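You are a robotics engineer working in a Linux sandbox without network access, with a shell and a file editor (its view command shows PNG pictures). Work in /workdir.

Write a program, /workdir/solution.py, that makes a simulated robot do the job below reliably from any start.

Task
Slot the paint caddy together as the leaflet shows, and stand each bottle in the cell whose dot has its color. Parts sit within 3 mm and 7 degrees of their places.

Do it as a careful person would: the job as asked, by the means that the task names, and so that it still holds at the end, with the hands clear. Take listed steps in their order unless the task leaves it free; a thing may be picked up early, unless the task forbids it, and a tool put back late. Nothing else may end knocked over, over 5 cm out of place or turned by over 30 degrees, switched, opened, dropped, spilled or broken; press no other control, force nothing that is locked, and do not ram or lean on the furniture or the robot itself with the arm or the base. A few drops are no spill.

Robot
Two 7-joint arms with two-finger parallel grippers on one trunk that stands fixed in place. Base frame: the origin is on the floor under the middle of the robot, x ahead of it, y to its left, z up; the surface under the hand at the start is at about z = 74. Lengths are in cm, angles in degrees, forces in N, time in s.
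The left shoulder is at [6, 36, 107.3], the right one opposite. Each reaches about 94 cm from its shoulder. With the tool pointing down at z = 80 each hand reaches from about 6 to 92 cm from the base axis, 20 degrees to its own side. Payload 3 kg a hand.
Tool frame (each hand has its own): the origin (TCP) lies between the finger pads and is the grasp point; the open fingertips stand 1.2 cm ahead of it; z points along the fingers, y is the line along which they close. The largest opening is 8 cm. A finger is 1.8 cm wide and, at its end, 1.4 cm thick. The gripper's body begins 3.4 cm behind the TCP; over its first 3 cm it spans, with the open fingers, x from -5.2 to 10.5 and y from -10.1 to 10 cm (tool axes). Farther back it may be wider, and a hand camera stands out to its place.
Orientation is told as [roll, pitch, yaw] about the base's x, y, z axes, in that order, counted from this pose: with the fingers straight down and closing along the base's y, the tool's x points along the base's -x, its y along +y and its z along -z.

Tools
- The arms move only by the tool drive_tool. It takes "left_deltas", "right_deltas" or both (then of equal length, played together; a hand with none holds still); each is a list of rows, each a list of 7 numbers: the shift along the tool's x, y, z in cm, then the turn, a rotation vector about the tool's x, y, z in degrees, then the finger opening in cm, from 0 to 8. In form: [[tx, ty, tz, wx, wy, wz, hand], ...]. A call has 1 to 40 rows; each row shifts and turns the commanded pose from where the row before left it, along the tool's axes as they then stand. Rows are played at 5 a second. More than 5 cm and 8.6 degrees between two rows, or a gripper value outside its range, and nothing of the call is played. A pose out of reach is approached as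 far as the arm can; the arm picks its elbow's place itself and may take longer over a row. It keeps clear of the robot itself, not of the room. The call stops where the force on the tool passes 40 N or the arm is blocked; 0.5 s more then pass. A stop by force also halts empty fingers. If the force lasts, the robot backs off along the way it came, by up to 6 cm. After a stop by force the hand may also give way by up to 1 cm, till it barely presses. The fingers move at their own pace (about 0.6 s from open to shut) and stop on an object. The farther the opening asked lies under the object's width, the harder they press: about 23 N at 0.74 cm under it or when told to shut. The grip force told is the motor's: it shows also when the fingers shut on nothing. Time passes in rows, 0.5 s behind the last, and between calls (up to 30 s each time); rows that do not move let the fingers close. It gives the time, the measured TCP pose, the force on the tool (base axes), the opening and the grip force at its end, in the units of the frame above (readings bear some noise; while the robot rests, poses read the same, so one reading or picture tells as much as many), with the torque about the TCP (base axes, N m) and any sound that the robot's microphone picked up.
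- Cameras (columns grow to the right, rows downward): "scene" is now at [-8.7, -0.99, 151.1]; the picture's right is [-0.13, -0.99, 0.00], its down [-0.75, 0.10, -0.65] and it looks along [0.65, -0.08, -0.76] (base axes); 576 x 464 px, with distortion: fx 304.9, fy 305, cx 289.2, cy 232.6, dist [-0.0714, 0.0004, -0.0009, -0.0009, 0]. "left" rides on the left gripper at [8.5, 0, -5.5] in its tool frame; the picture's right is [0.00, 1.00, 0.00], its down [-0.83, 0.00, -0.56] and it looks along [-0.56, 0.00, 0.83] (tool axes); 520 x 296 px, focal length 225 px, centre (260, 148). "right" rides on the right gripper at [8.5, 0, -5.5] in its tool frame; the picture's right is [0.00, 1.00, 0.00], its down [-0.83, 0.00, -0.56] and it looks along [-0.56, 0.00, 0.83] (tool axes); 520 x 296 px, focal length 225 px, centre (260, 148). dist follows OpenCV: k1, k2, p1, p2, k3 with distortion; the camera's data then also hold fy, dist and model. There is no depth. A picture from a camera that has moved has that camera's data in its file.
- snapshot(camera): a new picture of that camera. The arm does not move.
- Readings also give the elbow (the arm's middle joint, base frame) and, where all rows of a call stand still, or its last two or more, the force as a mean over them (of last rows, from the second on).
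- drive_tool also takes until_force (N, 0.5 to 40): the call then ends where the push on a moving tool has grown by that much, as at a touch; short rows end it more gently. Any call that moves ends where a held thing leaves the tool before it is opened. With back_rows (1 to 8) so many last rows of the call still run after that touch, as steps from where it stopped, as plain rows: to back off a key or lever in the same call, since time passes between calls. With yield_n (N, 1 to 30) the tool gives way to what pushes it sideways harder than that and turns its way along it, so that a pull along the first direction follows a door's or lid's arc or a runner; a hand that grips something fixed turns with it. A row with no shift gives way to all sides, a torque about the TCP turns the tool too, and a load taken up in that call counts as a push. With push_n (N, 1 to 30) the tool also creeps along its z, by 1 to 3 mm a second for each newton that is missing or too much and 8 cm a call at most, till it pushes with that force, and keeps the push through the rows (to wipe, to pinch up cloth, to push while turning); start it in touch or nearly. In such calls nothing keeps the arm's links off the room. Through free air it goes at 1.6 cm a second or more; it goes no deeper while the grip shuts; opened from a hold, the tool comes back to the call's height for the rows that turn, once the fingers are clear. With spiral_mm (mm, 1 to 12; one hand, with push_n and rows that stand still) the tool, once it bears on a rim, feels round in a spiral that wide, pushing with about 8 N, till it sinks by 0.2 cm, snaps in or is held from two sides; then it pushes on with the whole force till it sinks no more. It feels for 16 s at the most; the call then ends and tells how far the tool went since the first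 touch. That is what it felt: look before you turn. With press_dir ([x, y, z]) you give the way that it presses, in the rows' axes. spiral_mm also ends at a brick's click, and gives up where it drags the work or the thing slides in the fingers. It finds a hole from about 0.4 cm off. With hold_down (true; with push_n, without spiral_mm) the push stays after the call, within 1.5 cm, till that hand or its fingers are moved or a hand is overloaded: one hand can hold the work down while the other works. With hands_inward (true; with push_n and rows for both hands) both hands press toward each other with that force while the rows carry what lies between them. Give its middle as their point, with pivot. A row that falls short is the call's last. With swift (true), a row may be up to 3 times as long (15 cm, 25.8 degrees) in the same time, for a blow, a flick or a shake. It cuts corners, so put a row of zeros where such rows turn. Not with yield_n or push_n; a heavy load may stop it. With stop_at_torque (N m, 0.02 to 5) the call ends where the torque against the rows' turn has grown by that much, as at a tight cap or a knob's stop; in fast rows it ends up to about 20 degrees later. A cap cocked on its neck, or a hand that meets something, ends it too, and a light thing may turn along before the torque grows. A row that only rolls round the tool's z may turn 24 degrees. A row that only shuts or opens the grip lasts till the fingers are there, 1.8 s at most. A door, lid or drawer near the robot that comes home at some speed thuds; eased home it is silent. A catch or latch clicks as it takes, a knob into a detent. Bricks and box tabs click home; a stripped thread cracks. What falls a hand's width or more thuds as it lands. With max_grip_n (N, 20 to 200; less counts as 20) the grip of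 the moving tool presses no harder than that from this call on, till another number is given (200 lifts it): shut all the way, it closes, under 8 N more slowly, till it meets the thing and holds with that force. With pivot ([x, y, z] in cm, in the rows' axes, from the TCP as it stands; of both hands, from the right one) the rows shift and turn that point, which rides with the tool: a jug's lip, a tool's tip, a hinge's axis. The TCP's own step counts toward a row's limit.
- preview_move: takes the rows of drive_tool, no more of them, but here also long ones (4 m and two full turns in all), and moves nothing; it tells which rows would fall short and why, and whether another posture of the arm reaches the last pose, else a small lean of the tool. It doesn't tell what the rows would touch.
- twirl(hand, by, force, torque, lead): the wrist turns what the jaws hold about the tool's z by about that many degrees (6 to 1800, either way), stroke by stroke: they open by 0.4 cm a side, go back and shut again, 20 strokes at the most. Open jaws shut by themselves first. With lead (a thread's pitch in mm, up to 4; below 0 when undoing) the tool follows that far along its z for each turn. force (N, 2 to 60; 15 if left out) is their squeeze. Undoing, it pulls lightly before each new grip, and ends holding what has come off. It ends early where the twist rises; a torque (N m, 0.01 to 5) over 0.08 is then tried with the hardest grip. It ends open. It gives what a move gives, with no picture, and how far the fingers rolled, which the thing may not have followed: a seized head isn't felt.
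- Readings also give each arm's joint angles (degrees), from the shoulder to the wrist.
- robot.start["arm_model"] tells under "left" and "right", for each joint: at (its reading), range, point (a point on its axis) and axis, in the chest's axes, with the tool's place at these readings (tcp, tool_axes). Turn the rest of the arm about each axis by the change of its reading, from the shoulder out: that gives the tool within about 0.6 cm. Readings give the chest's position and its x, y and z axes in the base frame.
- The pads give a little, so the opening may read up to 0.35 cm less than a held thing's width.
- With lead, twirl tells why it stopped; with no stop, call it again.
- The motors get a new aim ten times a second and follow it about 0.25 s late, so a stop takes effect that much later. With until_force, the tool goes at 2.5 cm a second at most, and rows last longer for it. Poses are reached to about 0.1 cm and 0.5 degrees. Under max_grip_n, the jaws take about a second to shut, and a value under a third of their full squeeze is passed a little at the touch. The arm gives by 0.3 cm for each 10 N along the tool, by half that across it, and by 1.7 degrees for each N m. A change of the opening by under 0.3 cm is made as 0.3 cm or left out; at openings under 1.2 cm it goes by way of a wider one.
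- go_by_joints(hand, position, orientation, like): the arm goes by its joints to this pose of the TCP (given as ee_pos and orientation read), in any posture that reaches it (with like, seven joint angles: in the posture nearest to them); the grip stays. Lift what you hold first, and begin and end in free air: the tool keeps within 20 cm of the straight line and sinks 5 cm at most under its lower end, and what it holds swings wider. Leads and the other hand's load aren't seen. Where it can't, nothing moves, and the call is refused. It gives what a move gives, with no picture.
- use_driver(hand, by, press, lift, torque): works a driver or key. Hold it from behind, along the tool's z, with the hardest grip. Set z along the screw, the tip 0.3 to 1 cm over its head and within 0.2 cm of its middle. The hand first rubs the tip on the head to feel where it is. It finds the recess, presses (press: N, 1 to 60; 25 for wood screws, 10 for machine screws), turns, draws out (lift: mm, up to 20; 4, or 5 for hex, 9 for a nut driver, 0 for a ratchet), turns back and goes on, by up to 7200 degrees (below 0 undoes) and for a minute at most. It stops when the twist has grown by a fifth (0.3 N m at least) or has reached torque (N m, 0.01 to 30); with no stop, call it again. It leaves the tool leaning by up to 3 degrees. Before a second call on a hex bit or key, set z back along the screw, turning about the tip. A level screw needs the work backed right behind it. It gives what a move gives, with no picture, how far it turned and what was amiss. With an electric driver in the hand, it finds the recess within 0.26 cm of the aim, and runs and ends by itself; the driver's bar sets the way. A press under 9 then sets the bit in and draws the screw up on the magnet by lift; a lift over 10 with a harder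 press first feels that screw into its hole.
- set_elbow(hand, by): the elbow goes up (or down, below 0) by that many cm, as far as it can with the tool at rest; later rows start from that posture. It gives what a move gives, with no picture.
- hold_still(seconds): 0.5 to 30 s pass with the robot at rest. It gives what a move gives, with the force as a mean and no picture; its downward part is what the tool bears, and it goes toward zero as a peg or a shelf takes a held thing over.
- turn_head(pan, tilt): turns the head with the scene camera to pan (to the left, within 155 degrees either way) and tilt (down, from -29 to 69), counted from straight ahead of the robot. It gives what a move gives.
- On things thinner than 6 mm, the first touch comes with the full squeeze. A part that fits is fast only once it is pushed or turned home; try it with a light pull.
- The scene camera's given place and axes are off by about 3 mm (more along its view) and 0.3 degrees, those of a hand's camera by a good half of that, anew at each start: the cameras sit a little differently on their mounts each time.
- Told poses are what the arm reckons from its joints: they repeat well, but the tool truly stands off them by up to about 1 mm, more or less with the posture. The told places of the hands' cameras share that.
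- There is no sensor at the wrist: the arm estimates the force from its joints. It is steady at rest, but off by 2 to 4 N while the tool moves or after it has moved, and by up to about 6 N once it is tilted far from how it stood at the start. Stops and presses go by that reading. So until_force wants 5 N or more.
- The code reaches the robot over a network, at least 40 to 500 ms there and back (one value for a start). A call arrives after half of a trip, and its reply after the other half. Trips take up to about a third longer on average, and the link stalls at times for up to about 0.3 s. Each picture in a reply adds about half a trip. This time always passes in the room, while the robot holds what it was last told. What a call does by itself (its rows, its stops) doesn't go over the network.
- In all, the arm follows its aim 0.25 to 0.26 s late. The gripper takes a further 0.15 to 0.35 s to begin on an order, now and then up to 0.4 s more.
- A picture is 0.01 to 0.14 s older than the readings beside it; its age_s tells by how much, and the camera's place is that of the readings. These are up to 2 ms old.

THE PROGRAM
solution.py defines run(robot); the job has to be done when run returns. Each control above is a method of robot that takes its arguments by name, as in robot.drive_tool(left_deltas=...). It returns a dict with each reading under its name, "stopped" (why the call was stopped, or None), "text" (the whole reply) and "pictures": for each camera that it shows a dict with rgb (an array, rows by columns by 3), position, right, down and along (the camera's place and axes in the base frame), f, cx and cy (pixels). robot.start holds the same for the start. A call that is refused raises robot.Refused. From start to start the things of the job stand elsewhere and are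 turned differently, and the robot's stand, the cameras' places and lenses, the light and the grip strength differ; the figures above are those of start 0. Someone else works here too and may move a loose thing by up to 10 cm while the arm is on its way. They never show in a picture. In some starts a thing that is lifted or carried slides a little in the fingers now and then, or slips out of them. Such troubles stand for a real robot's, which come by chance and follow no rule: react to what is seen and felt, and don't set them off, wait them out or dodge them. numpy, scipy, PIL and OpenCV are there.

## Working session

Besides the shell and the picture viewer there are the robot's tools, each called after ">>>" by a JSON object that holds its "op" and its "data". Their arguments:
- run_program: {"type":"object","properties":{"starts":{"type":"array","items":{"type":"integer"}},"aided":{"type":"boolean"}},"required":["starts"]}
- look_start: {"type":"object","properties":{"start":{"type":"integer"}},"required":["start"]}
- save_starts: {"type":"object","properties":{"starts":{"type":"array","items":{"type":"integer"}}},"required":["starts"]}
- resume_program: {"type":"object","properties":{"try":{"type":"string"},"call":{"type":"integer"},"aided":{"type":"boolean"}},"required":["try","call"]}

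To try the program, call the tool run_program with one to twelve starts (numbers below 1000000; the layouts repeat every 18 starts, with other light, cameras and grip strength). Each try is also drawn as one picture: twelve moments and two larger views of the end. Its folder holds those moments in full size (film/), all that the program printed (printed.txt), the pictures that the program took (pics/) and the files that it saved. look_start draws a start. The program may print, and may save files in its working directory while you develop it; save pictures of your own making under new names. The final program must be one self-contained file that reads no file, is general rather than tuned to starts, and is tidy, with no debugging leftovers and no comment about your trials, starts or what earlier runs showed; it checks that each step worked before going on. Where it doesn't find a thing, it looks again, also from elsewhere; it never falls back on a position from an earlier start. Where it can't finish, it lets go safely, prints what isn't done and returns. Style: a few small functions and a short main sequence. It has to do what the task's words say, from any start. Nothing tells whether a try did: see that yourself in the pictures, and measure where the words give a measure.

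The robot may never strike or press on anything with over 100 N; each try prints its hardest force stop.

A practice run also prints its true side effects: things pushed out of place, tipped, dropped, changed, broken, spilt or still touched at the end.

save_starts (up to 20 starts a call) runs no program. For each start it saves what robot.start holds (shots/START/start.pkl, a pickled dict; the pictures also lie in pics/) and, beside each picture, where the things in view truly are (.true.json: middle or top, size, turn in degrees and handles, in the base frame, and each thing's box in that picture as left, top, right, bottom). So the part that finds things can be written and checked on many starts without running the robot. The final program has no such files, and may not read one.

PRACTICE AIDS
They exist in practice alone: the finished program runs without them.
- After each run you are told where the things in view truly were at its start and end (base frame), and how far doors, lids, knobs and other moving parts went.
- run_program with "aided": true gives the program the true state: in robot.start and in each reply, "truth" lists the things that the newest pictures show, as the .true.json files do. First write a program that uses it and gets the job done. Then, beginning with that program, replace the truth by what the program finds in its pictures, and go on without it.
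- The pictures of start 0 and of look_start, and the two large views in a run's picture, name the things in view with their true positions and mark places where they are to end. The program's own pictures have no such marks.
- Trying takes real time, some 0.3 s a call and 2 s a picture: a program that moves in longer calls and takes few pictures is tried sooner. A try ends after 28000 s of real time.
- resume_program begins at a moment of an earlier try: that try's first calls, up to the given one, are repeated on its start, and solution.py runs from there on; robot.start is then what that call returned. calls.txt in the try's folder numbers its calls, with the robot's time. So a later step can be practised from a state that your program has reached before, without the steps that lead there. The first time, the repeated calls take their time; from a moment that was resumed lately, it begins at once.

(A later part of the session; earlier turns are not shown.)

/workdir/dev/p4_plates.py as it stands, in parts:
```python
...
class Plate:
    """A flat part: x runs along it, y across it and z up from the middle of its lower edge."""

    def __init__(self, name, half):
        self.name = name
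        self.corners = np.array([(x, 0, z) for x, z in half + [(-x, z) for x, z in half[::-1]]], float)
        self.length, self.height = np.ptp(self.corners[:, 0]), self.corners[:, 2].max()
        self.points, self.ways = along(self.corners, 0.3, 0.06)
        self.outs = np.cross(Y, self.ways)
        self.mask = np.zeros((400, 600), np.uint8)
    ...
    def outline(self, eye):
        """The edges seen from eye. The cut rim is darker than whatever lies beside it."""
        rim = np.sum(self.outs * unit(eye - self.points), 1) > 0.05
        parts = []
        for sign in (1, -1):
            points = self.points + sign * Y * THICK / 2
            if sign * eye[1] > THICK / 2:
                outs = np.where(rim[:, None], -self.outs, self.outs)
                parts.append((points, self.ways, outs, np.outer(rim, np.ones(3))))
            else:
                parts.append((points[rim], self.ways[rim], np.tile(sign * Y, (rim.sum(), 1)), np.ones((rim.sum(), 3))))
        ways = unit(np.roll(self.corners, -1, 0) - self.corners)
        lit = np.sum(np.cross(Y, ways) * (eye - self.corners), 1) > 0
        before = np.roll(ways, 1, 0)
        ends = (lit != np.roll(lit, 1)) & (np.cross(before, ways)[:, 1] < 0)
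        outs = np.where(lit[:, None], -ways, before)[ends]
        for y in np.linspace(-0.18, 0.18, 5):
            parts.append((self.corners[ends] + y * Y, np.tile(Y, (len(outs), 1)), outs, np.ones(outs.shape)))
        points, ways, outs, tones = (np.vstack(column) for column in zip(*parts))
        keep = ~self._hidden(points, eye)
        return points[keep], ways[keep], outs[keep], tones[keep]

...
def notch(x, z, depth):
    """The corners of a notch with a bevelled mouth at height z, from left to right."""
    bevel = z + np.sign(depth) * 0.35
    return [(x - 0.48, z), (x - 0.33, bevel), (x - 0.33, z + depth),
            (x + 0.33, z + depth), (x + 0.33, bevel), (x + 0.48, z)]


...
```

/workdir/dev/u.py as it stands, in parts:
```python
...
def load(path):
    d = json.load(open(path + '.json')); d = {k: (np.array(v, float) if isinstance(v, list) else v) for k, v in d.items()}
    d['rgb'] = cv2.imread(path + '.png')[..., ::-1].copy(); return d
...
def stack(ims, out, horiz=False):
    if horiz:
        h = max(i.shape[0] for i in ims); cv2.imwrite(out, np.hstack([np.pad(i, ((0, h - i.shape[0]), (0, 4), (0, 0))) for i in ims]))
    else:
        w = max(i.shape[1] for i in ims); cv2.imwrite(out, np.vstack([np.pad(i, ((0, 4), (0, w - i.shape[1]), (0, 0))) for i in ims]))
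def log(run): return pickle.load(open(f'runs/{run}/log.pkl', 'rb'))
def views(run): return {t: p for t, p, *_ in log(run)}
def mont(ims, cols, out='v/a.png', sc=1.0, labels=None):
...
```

View /workdir/v/a.png

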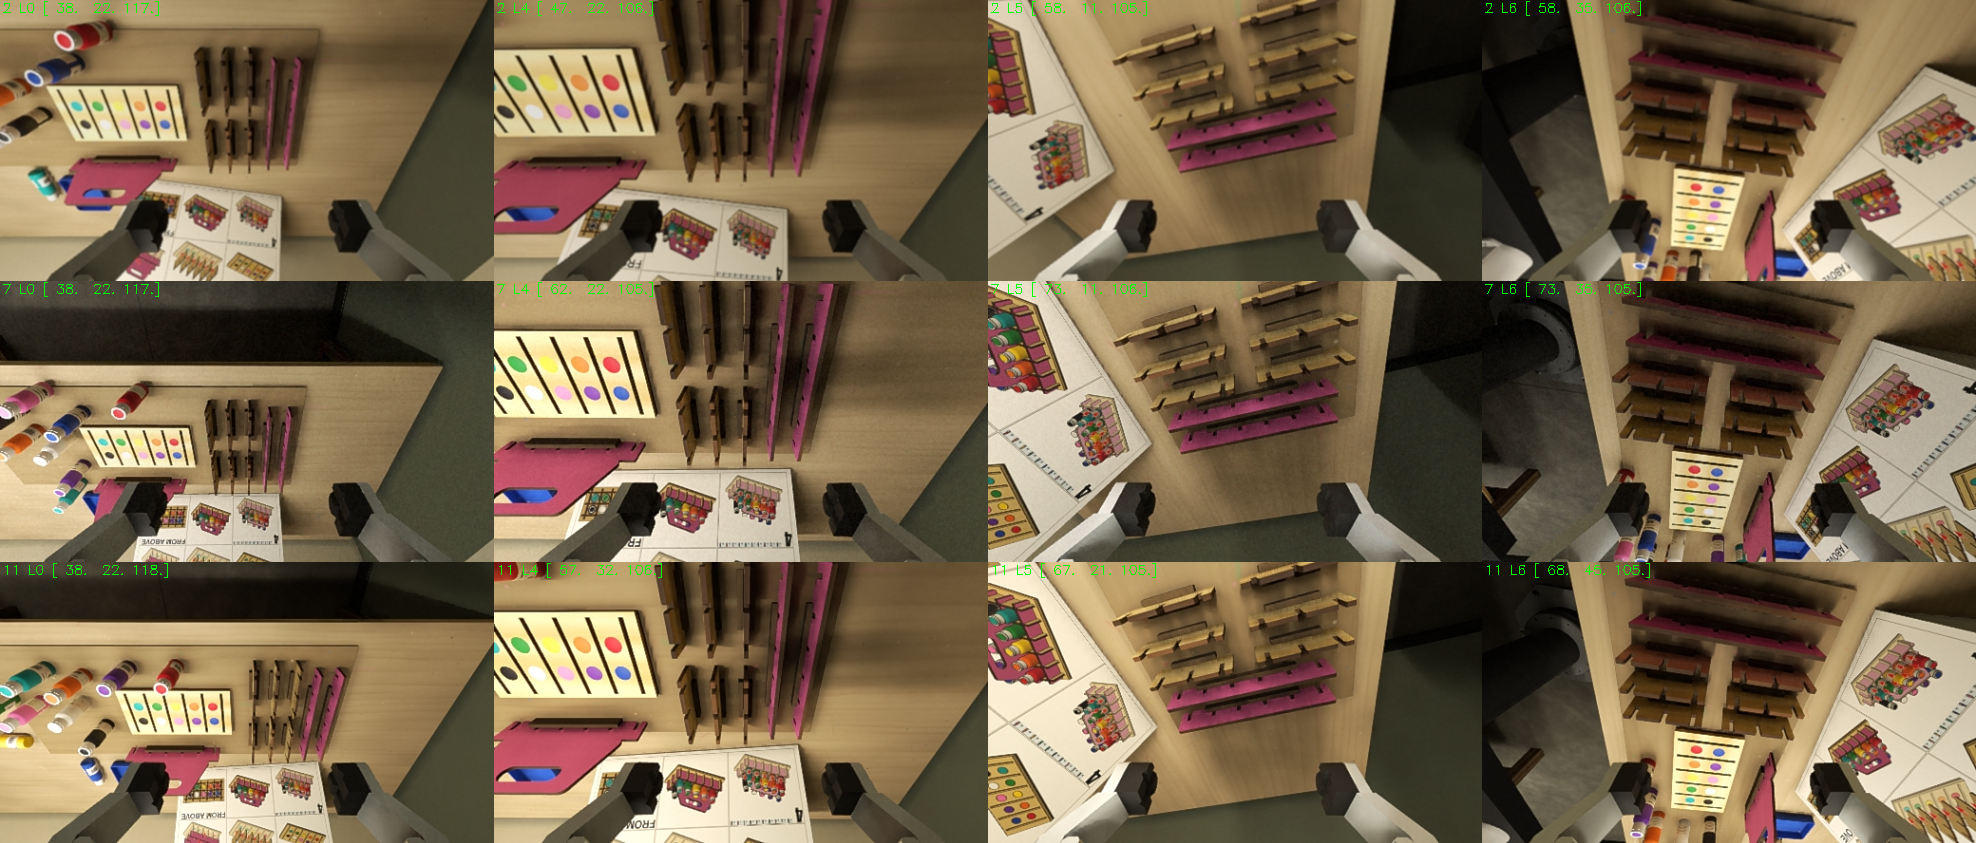

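```bash
cd /workdir; mkdir -p dev/old; cp dev/p*.py dev/old/; rm dev/p3_base.py dev/p4_plates.py dev/p5_hand.py
cat > dev/p1_geometry.py <<'E'
"""Slots the paint caddy together and stands each bottle in the cell whose dot has its colour.

Lengths are in cm and angles in degrees. A pose is a 4 x 4 matrix in the robot's base frame.
"""
import itertools

import cv2
import numpy as np
from scipy.optimize import linear_sum_assignment
from scipy.spatial.transform import Rotation

TABLE, MAT, FLOOR = 74.0, 74.9, 76.3    # heights of the table, the mat and the caddy's floor
PITCH, THICK, GROOVE, NOTCH = 4.4, 0.6, 0.8, 2.4
SLOTS = PITCH * np.arange(2.5, -3, -1)
CELLS = [(x * PITCH, y * PITCH) for x in (0.5, -0.5) for y in (2, 1, 0, -1, -2)]
X, Y, Z = np.eye(3)


class Trouble(Exception):
    """A step did not work."""


# ---------------------------------------------------------------- geometry

def pose(at=(0, 0, 0), turn=(0, 0, 0)):
    """The pose with this origin and rotation vector."""
    T = np.eye(4)
    T[:3, :3], T[:3, 3] = cv2.Rodrigues(np.radians(np.array(turn, float)))[0], at
    return T


def spin(axis, angle):
    return pose(turn=axis * angle)


def flat(x, y, z, yaw=0.0):
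    return pose((x, y, z), Z * yaw)


def shifted(T, by):
    return pose(by) @ T


def apply(T, points):
    return np.asarray(points, float) @ T[:3, :3].T + T[:3, 3]


def turn_of(T):
    return Rotation.from_matrix(T[:3, :3]).as_rotvec(degrees=True)


def yaw_of(T):
    return np.degrees(np.arctan2(T[1, 0], T[0, 0]))


def norm(v):
    return np.linalg.norm(v, axis=-1)


def unit(v):
    return v / (norm(v)[..., None] + 1e-9)


def grid(*axes):
    return np.stack(np.meshgrid(*axes, indexing='ij'), -1)


def block(*spans, step=0.4):
    """Points that fill the box with these spans along x, y and z."""
    return grid(*(np.linspace(a, b, int(np.ceil(abs(b - a) / step)) + 1) for a, b in spans)).reshape(-1, 3)


def rectangle(x, y, half_x, half_y):
    return np.array([(x + i * half_x, y + j * half_y, 0) for i, j in ((-1, -1), (1, -1), (1, 1), (-1, 1))])


def ring(radius, count, height=0.0):
    a = (np.arange(count) + 0.5) * 2 * np.pi / count
    return np.column_stack([radius * np.cos(a), radius * np.sin(a), np.full(count, height)])


def along(corners, step, margin=0.08):
    """Points on the sides of a closed outline, and each side's direction."""
    points, ways = [], []
    for a, b in zip(corners, np.roll(corners, -1, 0)):
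        length = norm(b - a)
        count = max(1, int((length - 2 * margin) / step))
        share = (margin + (length - 2 * margin) * (np.arange(count) + 0.5) / count) / length
        points.append(a + share[:, None] * (b - a))
        ways.append(np.tile((b - a) / length, (count, 1)))
    return np.vstack(points), np.vstack(ways)


inv = np.linalg.inv
DOWN = spin(Y, 180)
E
cat > dev/p2_shapes.py <<'E'


# ---------------------------------------------------------------- the things of the job
# A shape has a cloud of points, a gap(points) that is negative inside it, and an outline(eye):
# one row for each piece of edge, made by edges().

def edges(points, ways, outs, tones):
    """Rows of an edge's place, its direction, a way across it and how it brightens that way (0: unknown)."""
    table = np.empty((len(points), 10))
    table[:, :3], table[:, 3:6], table[:, 6:9], table[:, 9] = points, ways, outs, tones
    return table


def moved(T, table):
    return edges(apply(T, table[:, :3]), table[:, 3:6] @ T[:3, :3].T, table[:, 6:9] @ T[:3, :3].T, table[:, 9])


class Thing:
    """A shape at a pose."""

    def __init__(self, shape, where):
        self.shape, self.pose = shape, where

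    @property
    def cloud(self):
        return apply(self.pose, self.shape.cloud)

    @property
    def middle(self):
        return apply(self.pose, Z * self.shape.height / 2)

    def hides(self, points, eye, margin):
        """Whether the lines of sight from eye to the points pass through this thing."""
        T = inv(self.pose)
        points, eye = apply(T, points), apply(T, eye)
        rays = eye - points + 1e-9
        walls = (self.shape.bounds[:, None] + np.array([-margin, margin])[:, None, None] - points) / rays
        enter, leave = np.maximum(walls.min(0).max(1), 0), np.minimum(walls.max(0).min(1), 1)
        hit = enter < leave
        if hit.any():
            shares = np.linspace(enter[hit], leave[hit], 16, axis=1)[..., None]
            hit[hit] = self.shape.gap(points[hit, None] + shares * rays[hit, None]).min(1) < margin
        return hit


class Plate:
    """A flat part: x runs along it, y across it and z up from the middle of its lower edge."""

    def __init__(self, name, half):
        self.name = name
        self.corners = np.array([(x, 0, z) for x, z in half + [(-x, z) for x, z in half[::-1]]], float)
        self.length, self.height = np.ptp(self.corners[:, 0]), self.corners[:, 2].max()
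        self.bounds = np.array([self.corners.min(0) - Y * THICK / 2, self.corners.max(0) + Y * THICK / 2])
        self.points, self.ways = along(self.corners, 0.3)
        self.outs = np.cross(Y, self.ways)
        self.top = np.ptp(self.corners[self.corners[:, 2] == self.height, 0])
        mask = cv2.fillPoly(np.zeros((900, 1400), np.uint8), [self._pixels(self.corners)], 1)
        self.distance = (cv2.distanceTransform(1 - mask, cv2.DIST_L2, 3) - cv2.distanceTransform(mask, cv2.DIST_L2, 3)) / 50
        cloud = np.vstack([block(*self.bounds.T, step=0.3), self.points + Y * THICK / 2, self.points - Y * THICK / 2])
        self.cloud = cloud[self.gap(cloud) < 0.03]

    @staticmethod
    def _pixels(points):
        return np.clip(points[..., ::2] * 50 + (700, 75), 0, (1399, 899)).round().astype(np.int32)

    def gap(self, points):
        column, row = np.moveaxis(self._pixels(points), -1, 0)
        return np.maximum(self.distance[row, column], np.abs(points[..., 1]) - THICK / 2)

    def outline(self, eye):
        """The cut rim is darker than whatever lies beside it."""
        rim = np.sum(self.outs * unit(eye - self.points), 1) > 0.05
        tables = []
        for side in (Y, -Y):
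            points = self.points + side * THICK / 2
            if side @ eye > THICK / 2:
                tables.append(edges(points, self.ways, -self.outs, rim))
            else:
                tables.append(edges(points, self.ways, side, 1)[rim])
        ways = unit(np.roll(self.corners, -1, 0) - self.corners)
        facing = np.sum(np.cross(Y, ways) * unit(eye - self.corners), 1) > 0.1
        folds = facing | np.roll(facing, 1)
        tables += [edges(self.corners + y * Y, Y, ways, 0)[folds] for y in (-0.16, -0.05, 0.05, 0.16)]
        return np.vstack(tables)


def notch(x, z, depth):
    """The corners of a notch with a bevelled mouth at height z, from left to right."""
    bevel = z + np.sign(depth) * 0.3
    return [(x - 0.5, z), (x - 0.35, bevel), (x - 0.35, z + depth),
            (x + 0.35, z + depth), (x + 0.35, bevel), (x + 0.5, z)]


COMB = [corner for x in SLOTS[2::-1] for corner in notch(x, 0, NOTCH)] + [(12.4, 0), (12.4, 4.6), (12.2, 4.8)]
DIVIDER = Plate('divider', [(5.9, 0), (5.9, 5.4), (5.72, 5.6)] + notch(PITCH, 5.6, -NOTCH)[::-1]
                + notch(0, 5.6, -NOTCH)[:2:-1])
SIDE = Plate('side', COMB)
HANDLE = Plate('handle', COMB + [(9.75, 4.8), (9.85, 5.5), (6.95, 13.8), (6.55, 14.35), (5.9, 14.6)])


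class Base:
    """The caddy's base: its origin is the middle of its top, and its slots run along x."""
    name, height = 'base', 0.0
    bounds = np.array([(-6.6, -13, MAT - FLOOR), (6.6, 13, 0)])
    cloud = block((-6.6, 6.6), (-13, 13), (0, 0), step=0.3)

    def __init__(self):
        shapes = [(rectangle(0, 0, 6.6, 13), 0.5, -1)] + [(rectangle(0, y, 5.95, 0.35), 0.3, 1) for y in SLOTS]
        shapes += [(ring(1.2, 16) + (x, y, 0), 1, 0) for x, y in CELLS]
        sides = [(*along(corners, step), tone) for corners, step, tone in shapes]
        self.table = np.vstack([edges(points, ways, np.cross(ways, Z), tone) for points, ways, tone in sides])

    def gap(self, points):
        return np.maximum(self.bounds[0] - points, points - self.bounds[1]).max(-1)

    def outline(self, eye):
        return self.table


BASE = Base()
E
cat > dev/p3_vision.py <<'E'


# ---------------------------------------------------------------- pictures

CAMERA = pose((8.5, 0, -5.5), Y * -34.22) @ spin(Z, 90)
FINGER = [grid((-1.1, 1.1), (-0.1, 1.6), (-0.8, 1.4)).reshape(-1, 3),
          np.vstack([grid((-1.2, 1.2), (0.6, 1.7), [-0.5]), grid((-1.4, 1.4), (0.7, 3.0), [-3.6])]).reshape(-1, 3)]


class View:
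    """A hand camera's picture, with the camera's pose and the pixels that the fingers hide."""

    def __init__(self, picture, mount, opening):
        self.rgb = cv2.GaussianBlur(picture['rgb'].astype(np.float32), (0, 0), 0.6)
        self.f, self.centre = picture['f'], np.array([picture['cx'], picture['cy']]) - 0.5
        told = np.eye(4)
        axes = np.column_stack([picture[k] for k in ('right', 'down', 'along')])
        told[:3, :3], told[:3, 3] = Rotation.from_matrix(axes).as_matrix(), picture['position']
        self.told, self.pose, self.tool = told, told @ mount, told @ inv(CAMERA)
        self.free = np.zeros(self.rgb.shape[:2], np.uint8)
        self.free[3:-3, 3:-3] = 1
        for sign, part in itertools.product((1, -1), FINGER):
            corners = apply(self.tool, (part + Y * opening / 2) * (1, sign, 1))
            cv2.fillConvexPoly(self.free, cv2.convexHull(self.project(corners).round().astype(np.int32)), 0)

    @property
    def eye(self):
        return self.pose[:3, 3]

    def project(self, points):
        p = (points - self.eye) @ self.pose[:3, :3]
        return np.clip(self.centre + self.f * p[..., :2] / np.maximum(p[..., 2:], 0.01), -5000, 5000)

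    def read(self, pixels, image):
        at = pixels.reshape(-1, pixels.shape[-2], 2).astype(np.float32)
        values = cv2.remap(image, at, None, cv2.INTER_LINEAR, borderMode=cv2.BORDER_REPLICATE)
        return values.reshape(pixels.shape[:-1] + image.shape[2:])

    def colours(self, points):
        return self.read(self.project(points), self.rgb)

    def sees(self, points, things=(), margin=0.1):
        seen = self.read(self.project(points), self.free) > 0
        for thing in things:
            seen[seen] = ~thing.hides(points[seen], self.eye, margin)
        return seen


def outline_of(view, things, others):
    """The edges of the things that the view should show, given what else is in the way."""
    table = np.vstack([moved(t.pose, t.shape.outline(apply(inv(t.pose), view.eye))) for t in things])
    table = table[view.sees(table[:, :3], others)]
    return table[view.sees(table[:, :3], things, -0.04)] if len(table) else table


def find_edges(view, table, span):
    """Seeks each edge within span pixels. Gives the pixels found, the normals there and how clear each edge is."""
    points, ways, outs, tones = table[:, :3], table[:, 3:6], table[:, 6:9], table[:, 9:]
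    at = view.project(points)
    normal = unit(view.project(points + 0.02 * ways) - at)[:, ::-1] * (1, -1)
    normal *= np.where(np.sum(normal * (view.project(points + 0.02 * outs) - at), 1) < 0, -1, 1)[:, None]
    steps = np.arange(-span - 1.25, span + 1.3, 0.25)
    line = view.read(at[:, None] + steps[:, None] * normal[:, None], view.rgb)
    change = line[:, 8:] - line[:, :-8]
    rise = np.where(tones != 0, tones * change.sum(-1) / 3 ** 0.5, norm(change))
    steps = steps[4:-4]
    peaks = (rise[:, 1:-1] >= rise[:, :-2]) & (rise[:, 1:-1] > rise[:, 2:])
    best = np.argmax(peaks * np.maximum(rise[:, 1:-1], 0) / (1 + (steps[1:-1] / span) ** 2), 1)
    rows = np.arange(len(at))
    a, b, c = (rise[rows, best + k] for k in range(3))
    offset = steps[best + 1] + 0.125 * np.clip((a - c) / np.minimum(a - 2 * b + c, -1e-6), -1, 1)
    contrast = np.maximum(b, 0) / (norm(line[rows, best + 5]) + 25)
    return at + offset[:, None] * normal, normal, peaks[rows, best] * np.clip(contrast / 0.15 - 0.2, 0, 1)


def fit(things, views, spread, others=(), spans=(4, 2.5, 1.5, 1.5), mount=False):
    """Moves the things as one until their outline lies on the edges in the views.

    spread says how far the first may be off along and about its own axes. With mount, the camera's seat
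    on the hand is corrected too. Gives the first thing's new pose and the share of the outline found."""
    spread = np.r_[spread, 0.3, [0.2] * 3 * mount, [0.25] * 3 * mount] + 1e-6
    start, seats = things[0].pose, [view.pose for view in views]
    state, share = np.zeros(len(spread)), 0.0

    def place(s):
        for view, seat in zip(views, seats):
            view.pose = seat @ pose(s[7:10], s[10:13]) if mount else seat
        return start @ pose(s[:3], s[3:6])

    def misses(s):
        T = place(s)
        return np.concatenate([np.sum((view.project(apply(T, points)) - pixels) * normal, 1) + s[6] * tone
                               for view, points, tone, pixels, normal, _ in found])

    for span in spans:
        T, found = place(state), []
        for view in views:
            table = outline_of(view, [Thing(t.shape, T @ inv(start) @ t.pose) for t in things], others)
            if len(table) > 8:
                found.append((view, apply(inv(T), table[:, :3]), table[:, 9], *find_edges(view, table, span)))
        if not found:
            return start, 0.0
        clear, miss = np.concatenate([f[-1] for f in found]), misses(state)
        slope = np.column_stack([(misses(state + 1e-3 * d) - miss) / 1e-3 for d in np.eye(len(state))])
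        step = np.zeros(len(state))
        for scale in span * np.array([0.8, 0.5, 0.35, 0.3]):
            weight = 2 * clear / (1 + ((miss + slope @ step) / scale) ** 2) ** 2
            step = -np.linalg.solve(slope.T * weight @ slope + np.diag(spread ** -2.0),
                                    slope.T * weight @ miss + state / spread ** 2)
        state += step
        share = np.sum(clear * (np.abs(miss + slope @ step) < 0.8)) / (len(clear) + 10)
    fit.rms = np.sqrt(np.sum(weight * (miss + slope @ step) ** 2) / (weight.sum() + 1e-9)); fit.state = state; fit.n = len(clear)  # DEV
    return place(state), share


def agreement(thing, views, others=()):
    """The share of the thing's outline that lies on edges where the thing stands."""
    found, count = 0.0, 10
    for view in views:
        table = outline_of(view, [thing], others)
        if len(table):
            pixels, _, clear = find_edges(view, table, 1.5)
            found += np.sum(clear * np.exp(-norm(pixels - view.project(table[:, :3])) ** 2 / 1.5))
            count += len(table)
    return found / count
E
cat > dev/p4_find.py <<'E'


# ---------------------------------------------------------------- finding things on the table

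CELL = 0.25
PLAN = grid(np.arange(15, 115, CELL), np.arange(-80, 70, CELL), [0])[:, :, 0]


def dark_lines(views, z):
    """A map of how much darker than its surroundings each place at height z looks."""
    total, count = 0, 0
    for view in views:
        shade, seen = np.log(view.colours(PLAN + Z * z).mean(-1) + 20), view.sees(PLAN + Z * z)
        total, count = total + seen * np.clip(cv2.GaussianBlur(shade, (0, 0), 3) - shade, -0.15, 0.25), count + seen
    return (total / np.maximum(count, (len(views) + 1) / 2)).astype(np.float32)


def matches(image, pattern, z, count, yaws):
    """The poses at height z at which pattern(x, y) matches the map best, the best first."""
    patch = grid(*[np.arange(-60, 61) * CELL] * 2, [0])[:, :, 0]
    best, turn = np.full(image.shape, -9, np.float32), np.zeros(image.shape)
    for yaw in yaws:
        kernel = pattern(*np.moveaxis(apply(spin(Z, -yaw), patch), -1, 0)[:2])
        match = cv2.filter2D(image, -1, (kernel / np.abs(kernel).sum()).astype(np.float32))
        turn[match > best], best = yaw, np.maximum(match, best)
    peaks = np.argwhere(best == cv2.dilate(best, np.ones((9, 9))))
    peaks = peaks[np.argsort(-best[tuple(peaks.T)])[:count]]
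    return [flat(*PLAN[i, j, :2], z, turn[i, j]) for i, j in peaks]


def stripe(y, width):
    return np.exp(-(y / width) ** 2) - 0.5 * np.exp(-(y / width / 2) ** 2)


def find_base(views):
    """The base's pose and the share of its outline that shows there."""
    def slots(x, y):
        return stripe(np.abs(y[..., None] - SLOTS).min(-1), 0.45) * (np.abs(x) < 6)
    guesses = matches(dark_lines(views, FLOOR), slots, FLOOR, 4, range(-90, 90, 3))
    return max((fit([Thing(BASE, T)], views, [1, 1, 0.1, 0, 0, 3], spans=(6, 4, 2, 1.5)) for T in guesses),
               key=lambda result: result[1])


def find_upright(shape, views, others):
    """Pairs of a share and a thing for the places where a plate of this shape may stand on the mat."""
    def rim(x, y):
        return stripe(y, 0.35) * np.select([np.abs(x) < shape.top / 2, np.abs(x) < shape.top / 2 + 1.5], [1, -1])
    found = []
    for T in matches(dark_lines(views, MAT + shape.height), rim, MAT, 30, range(-90, 90, 2)):
        guesses = [Thing(shape, T @ pose(X * x)) for x in np.arange(-1, 1.1, 0.5)]
        guess = max(guesses, key=lambda thing: agreement(thing, views, others))
        T, share = fit([guess], views, [0.5, 0.3, 0.05, 1, 0, 2], others, spans=(3, 2, 1.5))
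        found.append((share, Thing(shape, T)))
    return found
E
cat > dev/lib.py <<'E'
import glob, sys, time
sys.path.insert(0, '/workdir/dev')
from u import *
for f in sorted(glob.glob('/workdir/dev/p[0-9]*_*.py')): exec(compile(open(f).read(), f, 'exec'))
np.set_printoptions(precision=2, suppress=True, linewidth=170)
def draw(view, things, others=(), im=None, sc=3, col=(0,255,0)):
    if im is None: im = cv2.resize(np.clip(view.rgb*(130/max(view.rgb.mean(),70)),0,255).astype(np.uint8), None, fx=sc, fy=sc, interpolation=cv2.INTER_CUBIC)
    if things:
        P = outline_of(view, things, others)[:, :3]
        if len(P):
            for q in view.project(P): cv2.circle(im, tuple(int(round(v)) for v in (q + .5) * sc - .5), 1 if sc>2 else 0, col, -1)
    return im
def truth(run): return pickle.load(open(f'runs/{run}/truth.pkl','rb'))
def rel(T): return np.r_[T[:3, 3], turn_of(T)]
def shots(run):
    """call number -> (camera, picture, readings, truth)"""
    out = {}
    for n, cam, p, rd, tr in pickle.load(open(f'runs/{run}/log.pkl', 'rb')):
        p['rgb'] = cv2.imdecode(p['rgb'], 1); out[n] = (cam, p, rd, tr)
    return out
def survey(s, tags, cache={}):
    if not cache: cache.update(pickle.load(open('/workdir/dev/mounts.pkl', 'rb')))
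    V = views(f'005_start{s}')
    return [View(V[t], cache[s, t[0]][0], 8) for t in tags.split()], cache[s, 'L'][1]
STARTS = (0,1,2,3,4,7,8,11,12)
E
cat > /tmp/a.py <<'E'
exec(open('/workdir/dev/lib.py').read())
out = {}
for s in STARTS:
    V = views(f'005_start{s}')
    for h, tags in (('L', 'L0 L1 L2 L3'), ('R', 'R0 R6 R7 R8')):
        vs = [View(V[t], np.eye(4), 8) for t in tags.split()]
        t0=time.time(); B, sh = find_base(vs[:1]); t1=time.time()-t0; B[2,3] = FLOOR
        B2, sh2 = fit([Thing(BASE, B)], vs[1:], [1,1,0,0,0,3], spans=(6,4,2.5,1.5,1.5), mount=True); M = inv(vs[1].told) @ vs[1].pose
        out[s, h] = (M, B2); print(s, h, rel(B)[[0,1,5]], round(sh,2), rel(B2)[[0,1,5]], round(sh2,2), rel(M), round(fit.rms,2), round(fit.state[6],2), round(t1,1))
pickle.dump(out, open('dev/mounts.pkl','wb'))
print(np.mean([CAMERA[:3,:3]@m[:3,3] for m,b in out.values()],0))
E
python3 /tmp/a.py
```

```text
0 L [54.44 -0.06 -0.09] 0.97 [54.49  0.01 -0.06] 0.98 [ 0.02  0.03 -0.09  0.    0.07  0.03] 0.15 -0.14 0.8
0 R [54.54 -0.02 -0.12] 0.97 [54.43 -0.01 -0.07] 0.98 [ 0.11  0.03 -0.1   0.1  -0.15 -0.15] 0.18 -0.37 0.8
1 L [69.19 -4.91  0.25] 0.9 [69.49 -5.    0.03] 0.96 [-0.11  0.01 -0.01 -0.21  0.04  0.08] 0.2 -0.48 0.8
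1 R [69.41 -5.22  0.01] 0.97 [69.49 -5.07 -0.02] 0.98 [ 0.07  0.15 -0.16  0.01  0.04  0.03] 0.15 -0.1 0.8
2 L [59.62 -4.82 -0.04] 0.94 [59.48 -4.98  0.  ] 0.96 [-0.05 -0.09 -0.13 -0.05 -0.06 -0.03] 0.18 -0.41 0.8
2 R [59.39 -5.05  0.04] 0.96 [59.37 -5.    0.13] 0.98 [-0.05 -0.05  0.02 -0.    0.2   0.01] 0.16 -0.24 0.8
3 L [69.37 -9.82 -0.1 ] 0.95 [69.31 -9.92 -0.09] 0.98 [-0.05  0.09 -0.33  0.03 -0.09 -0.05] 0.17 -0.27 0.8
3 R [ 69.43 -10.    -0.02] 0.94 [69.34 -9.93  0.02] 0.98 [ 0.07  0.25 -0.69  0.12 -0.01 -0.01] 0.18 -0.34 0.8
4 L [69.66 -0.22  0.1 ] 0.96 [69.54  0.    0.01] 0.98 [ 0.16 -0.07 -0.35 -0.04  0.13  0.08] 0.17 -0.21 0.7
4 R [69.31  0.21  0.22] 0.96 [69.38 -0.06  0.03] 0.97 [-0.23  0.14 -0.26  0.08  0.    0.11] 0.18 -0.12 0.8
7 L [74.34 -5.17 -0.07] 0.95 [74.33 -5.15 -0.14] 0.97 [-0.03 -0.07 -0.05  0.06 -0.02 -0.01] 0.17 -0.24 0.7
7 R [74.62 -5.25 -0.08] 0.94 [74.24 -4.98 -0.08] 0.97 [ 0.14 -0.17 -0.17  0.14  0.04 -0.02] 0.19 -0.37 0.7
8 L [59.3  -5.24 -0.04] 0.96 [59.39 -5.06 -0.06] 0.97 [ 0.16 -0.1  -0.13 -0.15  0.05 -0.02] 0.18 -0.37 0.7
8 R [59.41 -5.05 -0.01] 0.97 [59.43 -5.05  0.02] 0.98 [ 0.01  0.1  -0.26 -0.13  0.03  0.04] 0.18 -0.32 0.7
11 L [69.46  4.97 -0.04] 0.94 [69.36  4.85 -0.07] 0.97 [-0.06 -0.04 -0.2  -0.03 -0.04 -0.03] 0.18 -0.27 0.7
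11 R [69.7   5.17 -0.16] 0.94 [69.39  5.02 -0.29] 0.97 [-0.21 -0.17 -0.1   0.09  0.05  0.03] 0.18 -0.32 0.7
12 L [64.25  5.02  0.05] 0.93 [64.42  4.87  0.  ] 0.96 [-0.13  0.02  0.06 -0.13 -0.02  0.04] 0.19 -0.43 0.8
12 R [64.27  4.91 -0.28] 0.93 [64.33  4.85 -0.03] 0.97 [-0.14 -0.03 -0.13 -0.11  0.12  0.05] 0.19 -0.43 0.8
[ 0.09 -0.02 -0.14]
```

```bash
cd /workdir; cat > /tmp/a.py <<'E'
exec(open('/workdir/dev/lib.py').read())
for s in (0,2,7,11):
    tr = truth(f'005_start{s}')
    for shape, tags in ((DIVIDER, 'L0 L3 L4 L5'), (SIDE, 'L0 L3 L4 L5'), (HANDLE, 'L0 L1 L3 L4')):
        vs, B = survey(s, tags); t0 = time.time()
        F = sorted(find_upright(shape, vs, []), key=lambda f: -f[0])
        C = np.array([t['centre'] for t in tr if shape.name in t['name']])
        print(s, shape.name, round(time.time()-t0,1), ' '.join('%.2f(%.2f)' % (sh, norm(C - t.middle).min()) for sh, t in F[:14]))
E
python3 /tmp/a.py
```

```text
0 divider 1.9 0.67(0.10) 0.66(0.10) 0.51(0.54) 0.42(26.04) 0.36(4.08) 0.36(21.70) 0.36(6.17) 0.33(23.80) 0.33(2.23) 0.33(13.30) 0.32(24.08) 0.32(16.58) 0.31(10.97) 0.29(14.12)
0 side 2.1 0.67(0.13) 0.42(0.57) 0.36(13.32) 0.36(12.78) 0.33(26.65) 0.32(30.13) 0.31(14.07) 0.30(31.16) 0.29(28.98) 0.29(26.78) 0.27(42.82) 0.26(34.89) 0.26(42.63) 0.25(18.18)
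0 handle 2.3 0.63(0.07) 0.35(25.36) 0.35(39.18) 0.34(35.85) 0.33(40.98) 0.32(36.29) 0.28(31.48) 0.25(34.29) 0.24(35.48) 0.24(38.51) 0.24(31.99) 0.24(37.90) 0.23(31.01) 0.23(29.65)
2 divider 2.0 0.63(0.13) 0.60(0.12) 0.43(0.58) 0.36(0.88) 0.35(4.20) 0.34(0.75) 0.31(7.27) 0.30(17.79) 0.30(18.68) 0.30(30.85) 0.30(1.00) 0.30(5.09) 0.29(20.32) 0.29(1.29)
2 side 2.2 0.58(0.13) 0.40(0.56) 0.35(8.13) 0.34(4.13) 0.31(39.14) 0.31(39.23) 0.29(10.69) 0.29(37.28) 0.29(32.25) 0.26(34.03) 0.23(17.81) 0.22(31.14) 0.21(39.69) 0.21(30.39)
2 handle 2.2 0.52(0.13) 0.31(41.11) 0.25(35.46) 0.24(33.11) 0.24(38.53) 0.23(31.71) 0.22(30.61) 0.19(33.91) 0.19(4.48) 0.19(13.06) 0.18(18.27) 0.18(40.31) 0.18(15.27) 0.17(16.56)
7 divider 1.8 0.65(0.18) 0.64(0.16) 0.64(0.19) 0.50(0.31) 0.42(4.34) 0.41(0.36) 0.41(4.33) 0.39(4.44) 0.35(5.25) 0.34(5.26) 0.33(4.70) 0.33(8.84) 0.32(2.18) 0.27(16.85)
7 side 2.0 0.66(0.15) 0.44(0.27) 0.42(6.04) 0.38(9.20) 0.38(4.33) 0.34(13.15) 0.34(44.12) 0.34(42.97) 0.31(29.88) 0.29(18.61) 0.28(25.08) 0.28(32.43) 0.28(13.54) 0.27(21.89)
7 handle 2.1 0.60(0.21) 0.35(35.73) 0.32(37.42) 0.31(40.12) 0.30(33.74) 0.29(38.78) 0.28(40.82) 0.28(32.87) 0.27(31.17) 0.27(33.95) 0.26(37.01) 0.25(32.27) 0.24(32.65) 0.23(40.74)
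11 divider 1.8 0.61(0.08) 0.42(0.42) 0.39(6.26) 0.38(4.51) 0.35(1.01) 0.33(26.05) 0.33(26.97) 0.31(22.33) 0.30(8.10) 0.29(17.51) 0.28(1.90) 0.27(6.75) 0.26(25.64) 0.25(15.13)
11 side 2.0 0.66(0.08) 0.42(51.47) 0.40(0.39) 0.34(18.01) 0.34(23.19) 0.33(25.91) 0.33(10.54) 0.30(34.79) 0.28(13.94) 0.28(24.68) 0.27(25.06) 0.27(17.13) 0.26(31.48) 0.26(38.80)
11 handle 2.2 0.55(0.24) 0.32(35.87) 0.28(33.28) 0.27(40.97) 0.27(39.97) 0.26(39.23) 0.26(38.41) 0.25(42.11) 0.24(30.54) 0.24(30.71) 0.23(27.18) 0.22(38.93) 0.21(32.92) 0.21(31.45)
```

```bash
cd /workdir; cat > /tmp/a.py <<'E'
exec(open('/workdir/dev/lib.py').read())
ims=[]
for s in (2,11):
    vs, B = survey(s, 'L0 L3 L4 L5')
    P = apply(B, grid(np.arange(18,-18,-.08), np.arange(42,12,-.08), [80.5-FLOOR])[:,:,0])
    for v in vs: ims.append(np.clip(v.colours(P)*1.4*v.sees(P)[...,None],0,255).astype(np.uint8))
mont(ims, 4)
E
python3 /tmp/a.py
```

```text
(no output)
```

View /workdir/v/a.png

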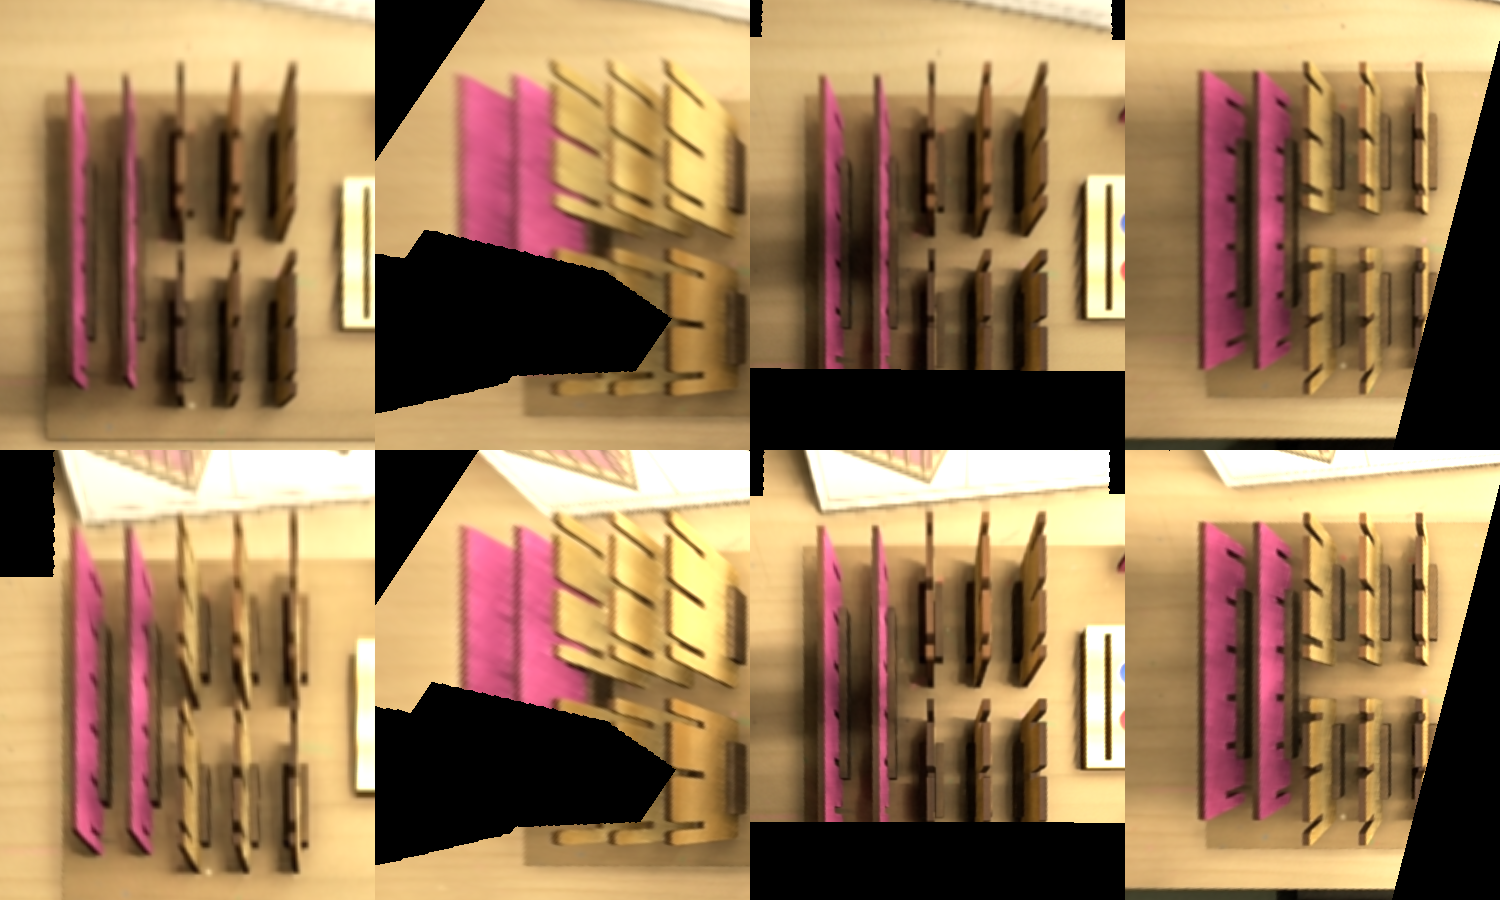

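```bash
cd /workdir; cat > /tmp/a.py <<'E'
exec(open('/workdir/dev/lib.py').read())
def dark(views, zs, sig=3):
    total, count = 0, 0
    for view in views:
        shade = np.log(view.rgb[..., 0] + 20); d = np.clip(cv2.GaussianBlur(shade, (0,0), sig) - shade, -.15, .3)
        for z in zs:
            px = view.project(PLAN + Z*z); seen = view.read(px, view.free)
            total = total + seen*view.read(px, d); count = count + seen
    return (total/np.maximum(count, len(zs)*(len(views)+1)/2)).astype(np.float32)
ims=[]
for s in (0,2,7,11):
    tr = truth(f'005_start{s}')
    for shape, tags, zs, xs in ((DIVIDER, 'L0 L3 L4 L5', np.arange(3.5,5.4,.45), [0,4.4,5.85]), (SIDE, 'L0 L3 L4 L5', np.arange(1.3,2.4,.25), [2.2,6.6,11,12.35]), (HANDLE, 'L0 L1 L3 L4', np.arange(1.3,2.4,.25), [2.2,6.6,11,12.35])):
        vs, B = survey(s, tags); t0 = time.time()
        D = dark(vs, MAT + zs)
        def pat(x, y): return stripe(np.abs(np.abs(x)[...,None]-xs).min(-1), .4)*np.exp(-(y/.35)**2)
        F = matches(D, pat, MAT, 40, range(-90,90,2))
        C = np.array([t['centre'] for t in tr if shape.name in t['name']])
        d = np.array([norm(C[:,:2]-T[:2,3]) for T in F])
        print(s, shape.name, round(time.time()-t0,1), [(int(np.argmax(c<.8)), round(c[np.argmax(c<.8)],2)) if (c<.8).any() else None for c in d.T])
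        if s in (2,11) and shape is not HANDLE:
            i, j = int((B[0,3]-15)/CELL), int((B[1,3]+80)/CELL)
            ims.append(np.repeat(np.clip(100+D[i-70:i+70, j-60:j+170][::-1,::-1]*700,0,255).astype(np.uint8)[...,None],3,2))
mont(ims, 2, sc=3)
E
python3 /tmp/a.py | sed 's/np.float64//g'
```

```text
0 divider 1.2 [(10, (0.25)), (8, (0.3)), None, (4, (0.3)), (3, (0.05)), (13, (0.3))]
0 side 1.2 [(7, (0.27)), (3, (0.27))]
0 handle 1.2 [(38, (0.15))]
2 divider 1.2 [(17, (0.25)), (16, (0.3)), None, None, None, (15, (0.39))]
2 side 1.2 [None, (20, (0.27))]
2 handle 1.2 [None]
7 divider 1.2 [None, (17, (0.25)), None, (15, (0.25)), None, (11, (0.3))]
7 side 1.2 [None, (36, (0.52))]
7 handle 1.2 [None]
11 divider 1.2 [None, (6, (0.3)), None, (5, (0.3)), None, (15, (0.25))]
11 side 1.2 [(15, (0.52)), (9, (0.52))]
11 handle 1.2 [None]
```

```bash
cd /workdir; python3 - <<'E'
import re
s = open('dev/p3_vision.py').read()
s = s.replace('''        self.free = np.zeros(self.rgb.shape[:2], np.uint8)
''', '''        shade = np.log(cv2.GaussianBlur(self.rgb, (0, 0), 0.6) + 25)
        self.slopes = [cv2.Sobel(shade, -1, 1 - k, k, scale=1 / 8) for k in (0, 1)]
        self.free = np.zeros(self.rgb.shape[:2], np.uint8)
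''')
s = s[:s.index('def agreement')] + '''def scan(thing, views, offsets, others=()):
    """The best of these shifts of a thing along its own axes, as a score and the shifted thing."""
    shifts, total, count = offsets @ thing.pose[:3, :3].T, np.zeros(len(offsets)), 30
    for view in views:
        table = outline_of(view, [thing], others)
        table = table[::len(table) // 120 + 1]
        if len(table):
            normal, at = normals(view, table), view.project(table[:, :3] + shifts[:, None])
            u, v = (view.read(at, slope) for slope in view.slopes)
            across, aside = u * normal[:, :1] + v * normal[:, 1:], u * normal[:, 1:] - v * normal[:, :1]
            rise = np.where(table[:, 9] != 0, table[:, 9] * across.sum(-1) / 3 ** 0.5, norm(across))
            total += np.clip((rise - norm(aside)) / 0.12, -0.3, 1).sum(1)
            count += len(table)
    return total.max() / count, Thing(thing.shape, shifted(thing.pose, shifts[total.argmax()]))
'''
s = s.replace('''def find_edges(view, table, span):
    """Seeks each edge within span pixels. Gives the pixels found, the normals there and how clear each edge is."""
    points, ways, outs, tones = table[:, :3], table[:, 3:6], table[:, 6:9], table[:, 9:]
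    at = view.project(points)
    normal = unit(view.project(points + 0.02 * ways) - at)[:, ::-1] * (1, -1)
    normal *= np.where(np.sum(normal * (view.project(points + 0.02 * outs) - at), 1) < 0, -1, 1)[:, None]
''', '''def normals(view, table):
    """The way across each edge in the picture."""
    at, ahead, out = (view.project(table[:, :3] + 0.02 * way) for way in (0, table[:, 3:6], table[:, 6:9]))
    normal = unit(ahead - at)[:, ::-1] * (1, -1)
    return normal * np.where(np.sum(normal * (out - at), 1) < 0, -1, 1)[:, None]


def find_edges(view, table, span):
    """Seeks each edge within span pixels. Gives the pixels found, the normals there and how clear each edge is."""
    at, normal, tones = view.project(table[:, :3]), normals(view, table), table[:, 9:]
''')
open('dev/p3_vision.py','w').write(s)
s = open('dev/p2_shapes.py').read()
s = s.replace('''        """The cut rim is darker than whatever lies beside it."""
        rim = np.sum(self.outs * unit(eye - self.points), 1) > 0.05
''', '''        """The cut rim is darker than whatever lies beside it, unless it faces up to the light."""
        rim, dark = np.sum(self.outs * unit(eye - self.points), 1) > 0.05, self.outs[:, 2] < 0.5
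''').replace("-self.outs, rim))", "-self.outs, rim & dark))").replace("side, 1)[rim]", "side, dark)[rim]")
open('dev/p2_shapes.py','w').write(s)
E
cat > dev/p4_find.py <<'E'


# ---------------------------------------------------------------- finding things on the table

CELL = 0.2
PLAN = grid(np.arange(15, 110, CELL), np.arange(-80, 65, CELL), [0])[:, :, 0]


def line_map(views, z):
    """A map of the edges that the views show at height z: complex numbers with twice the edge's direction."""
    total, count = 0, 0
    for view in views:
        at = view.project(PLAN + Z * z)
        shade, seen = np.log(view.read(at, view.rgb) + 25), view.read(at, view.free)
        slope = cv2.Sobel(shade, -1, 0, 1) + 1j * cv2.Sobel(shade, -1, 1, 0)
        doubled = -np.sum(slope ** 2, -1)
        total, count = total + seen * doubled / (np.abs(doubled) + 0.3), count + seen
    return total / np.maximum(count, (len(views) + 1) / 2)


def matches(lines, points, ways, weights, z, count, yaws):
    """The poses at height z at which a flat figure of edges matches a line map best, the best first."""
    size = int(norm(points[:, :2]).max() / CELL) + 4
    parts = [cv2.GaussianBlur(part.astype(np.float32), (0, 0), 0.7) for part in (lines.real, lines.imag)]
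    best, turn = np.full(lines.shape, -9, np.float32), np.zeros(lines.shape)
    for yaw in yaws:
        kernel = np.zeros((2 * size + 1,) * 2, complex)
        cells = (apply(spin(Z, yaw), points)[:, :2] / CELL).round().astype(int) + size
        np.add.at(kernel, tuple(cells.T), weights * ((ways[:, 0] + 1j * ways[:, 1]) * np.exp(1j * np.radians(yaw))) ** 2)
        match = sum(cv2.filter2D(part, -1, k.astype(np.float32)) for part, k in zip(parts, (kernel.real, kernel.imag)))
        turn[match > best], best = yaw, np.maximum(match, best)
    peaks = np.argwhere(best == cv2.dilate(best, np.ones((9, 9))))
    peaks = peaks[np.argsort(-best[tuple(peaks.T)])[:count]]
    return [flat(*PLAN[i, j, :2], z, turn[i, j]) for i, j in peaks]


def find_base(views):
    """The base's pose and the share of its outline that shows there."""
    guesses = matches(line_map(views, FLOOR), BASE.table[:, :3], BASE.table[:, 3:6], 1, FLOOR, 4, range(-90, 90, 3))
    return max((fit([Thing(BASE, T)], views, [1, 1, 0.1, 0, 0, 3], spans=(6, 4, 2, 1.5)) for T in guesses),
               key=lambda result: result[1])


def find_upright(shape, views, others):
    """Pairs of a score and a thing for the places where a plate of this shape may stand on the mat."""
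    rim = grid(np.arange(-shape.top / 2 - 2, shape.top / 2 + 2.01, 0.1), (-THICK / 2, THICK / 2), [0]).reshape(-1, 3)
    weights = np.where(np.abs(rim[:, 0]) < shape.top / 2, 1, -1)
    guesses = matches(line_map(views, MAT + shape.height), rim, np.tile(X, (len(rim), 1)), weights, MAT, 60, range(-90, 90, 2))
    offsets = block((-3, 3), (-0.6, 0.6), (0, 0), step=0.2)
    return sorted((scan(Thing(shape, T), views, offsets, others) for T in guesses), key=lambda pair: -pair[0])
E
cat > /tmp/a.py <<'E'
exec(open('/workdir/dev/lib.py').read())
for s in (0,2,7,11):
    tr = truth(f'005_start{s}')
    for shape, tags in ((DIVIDER, 'L0 L3 L4 L5'), (SIDE, 'L0 L3 L4 L5'), (HANDLE, 'L0 L1 L3 L4')):
        vs, B = survey(s, tags); t0 = time.time()
        F = find_upright(shape, vs, [])
        C = np.array([t['centre'] for t in tr if shape.name in t['name']])
        print(s, shape.name, round(time.time()-t0,1), ' '.join('%.2f(%.1f)' % (sh, norm(C - t.middle).min()) for sh, t in F[:14]))
    t0=time.time(); print(rel(find_base(vs[:1])[0]), time.time()-t0)
E
python3 /tmp/a.py
```

```text
0 divider 2.7 0.52(0.1) 0.51(0.1) 0.49(0.1) 0.47(0.1) 0.46(0.1) 0.42(0.2) 0.39(0.1) 0.36(4.3) 0.28(4.3) 0.26(25.9) 0.25(14.3) 0.23(23.9) 0.23(20.0) 0.23(14.7)
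0 side 3.2 0.58(0.1) 0.53(0.1) 0.37(12.4) 0.37(4.0) 0.36(32.3) 0.32(13.4) 0.31(9.0) 0.30(9.0) 0.29(2.2) 0.28(32.3) 0.27(33.3) 0.26(9.1) 0.24(54.9) 0.24(43.0)
0 handle 2.8 0.39(0.2) 0.29(37.3) 0.26(31.0) 0.25(41.0) 0.24(29.7) 0.24(31.7) 0.24(35.4) 0.23(33.7) 0.23(37.4) 0.22(31.7) 0.22(38.6) 0.22(38.9) 0.21(32.1) 0.19(41.5)
[54.43  0.   76.18 -0.    0.   -0.07] 1.6775133609771729
2 divider 2.6 0.51(0.1) 0.50(0.1) 0.44(0.2) 0.44(0.1) 0.37(0.1) 0.37(0.1) 0.36(0.7) 0.34(0.7) 0.33(0.6) 0.32(4.3) 0.29(30.6) 0.29(4.2) 0.26(29.0) 0.26(27.9)
2 side 3.1 0.55(0.1) 0.53(0.1) 0.37(39.5) 0.36(12.5) 0.36(42.1) 0.34(33.3) 0.32(38.7) 0.32(8.2) 0.31(8.0) 0.31(33.9) 0.31(13.8) 0.30(4.0) 0.30(32.3) 0.29(30.0)
2 handle 2.7 0.36(0.3) 0.26(41.1) 0.25(40.5) 0.24(39.6) 0.24(41.9) 0.22(33.4) 0.22(39.7) 0.22(41.9) 0.22(38.5) 0.21(30.2) 0.20(41.1) 0.19(31.0) 0.18(35.2) 0.17(33.4)
[59.52 -4.92 76.25  0.    0.   -0.03] 1.650451421737671
7 divider 2.7 0.49(0.1) 0.47(0.1) 0.44(0.1) 0.41(0.2) 0.40(0.1) 0.40(0.1) 0.38(0.2) 0.28(5.3) 0.26(4.3) 0.25(1.0) 0.24(6.0) 0.23(18.7) 0.22(24.4) 0.22(10.3)
7 side 3.6 0.61(0.2) 0.53(0.1) 0.36(4.1) 0.36(12.7) 0.35(13.7) 0.31(8.4) 0.31(13.6) 0.30(6.5) 0.30(33.6) 0.30(9.3) 0.30(6.6) 0.30(8.4) 0.30(9.8) 0.29(2.7)
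7 handle 2.7 0.37(0.3) 0.24(35.2) 0.23(38.6) 0.22(41.7) 0.20(37.3) 0.20(36.3) 0.18(36.0) 0.18(29.8) 0.18(32.4) 0.18(32.9) 0.18(33.6) 0.17(39.4) 0.16(35.2) 0.16(42.5)
[74.2  -5.21 76.39 -0.   -0.   -0.04] 1.655236005783081
11 divider 2.4 0.54(0.1) 0.49(0.1) 0.49(0.1) 0.44(0.1) 0.41(0.1) 0.39(0.1) 0.38(0.1) 0.34(4.3) 0.34(0.2) 0.26(25.8) 0.24(11.3) 0.24(26.7) 0.23(4.3) 0.22(17.8)
11 side 3.0 0.55(0.1) 0.55(0.1) 0.37(13.2) 0.36(30.1) 0.36(13.2) 0.35(52.5) 0.33(51.4) 0.32(5.0) 0.29(5.6) 0.29(17.5) 0.29(40.9) 0.29(32.4) 0.28(47.1) 0.28(33.9)
11 handle 2.6 0.34(0.2) 0.23(40.8) 0.23(39.2) 0.22(28.4) 0.21(39.6) 0.21(28.4) 0.21(26.2) 0.21(38.9) 0.21(32.6) 0.20(40.8) 0.20(30.4) 0.20(36.3) 0.20(39.2) 0.18(32.3)
[69.35  4.87 76.33 -0.    0.   -0.02] 1.6786890029907227
```

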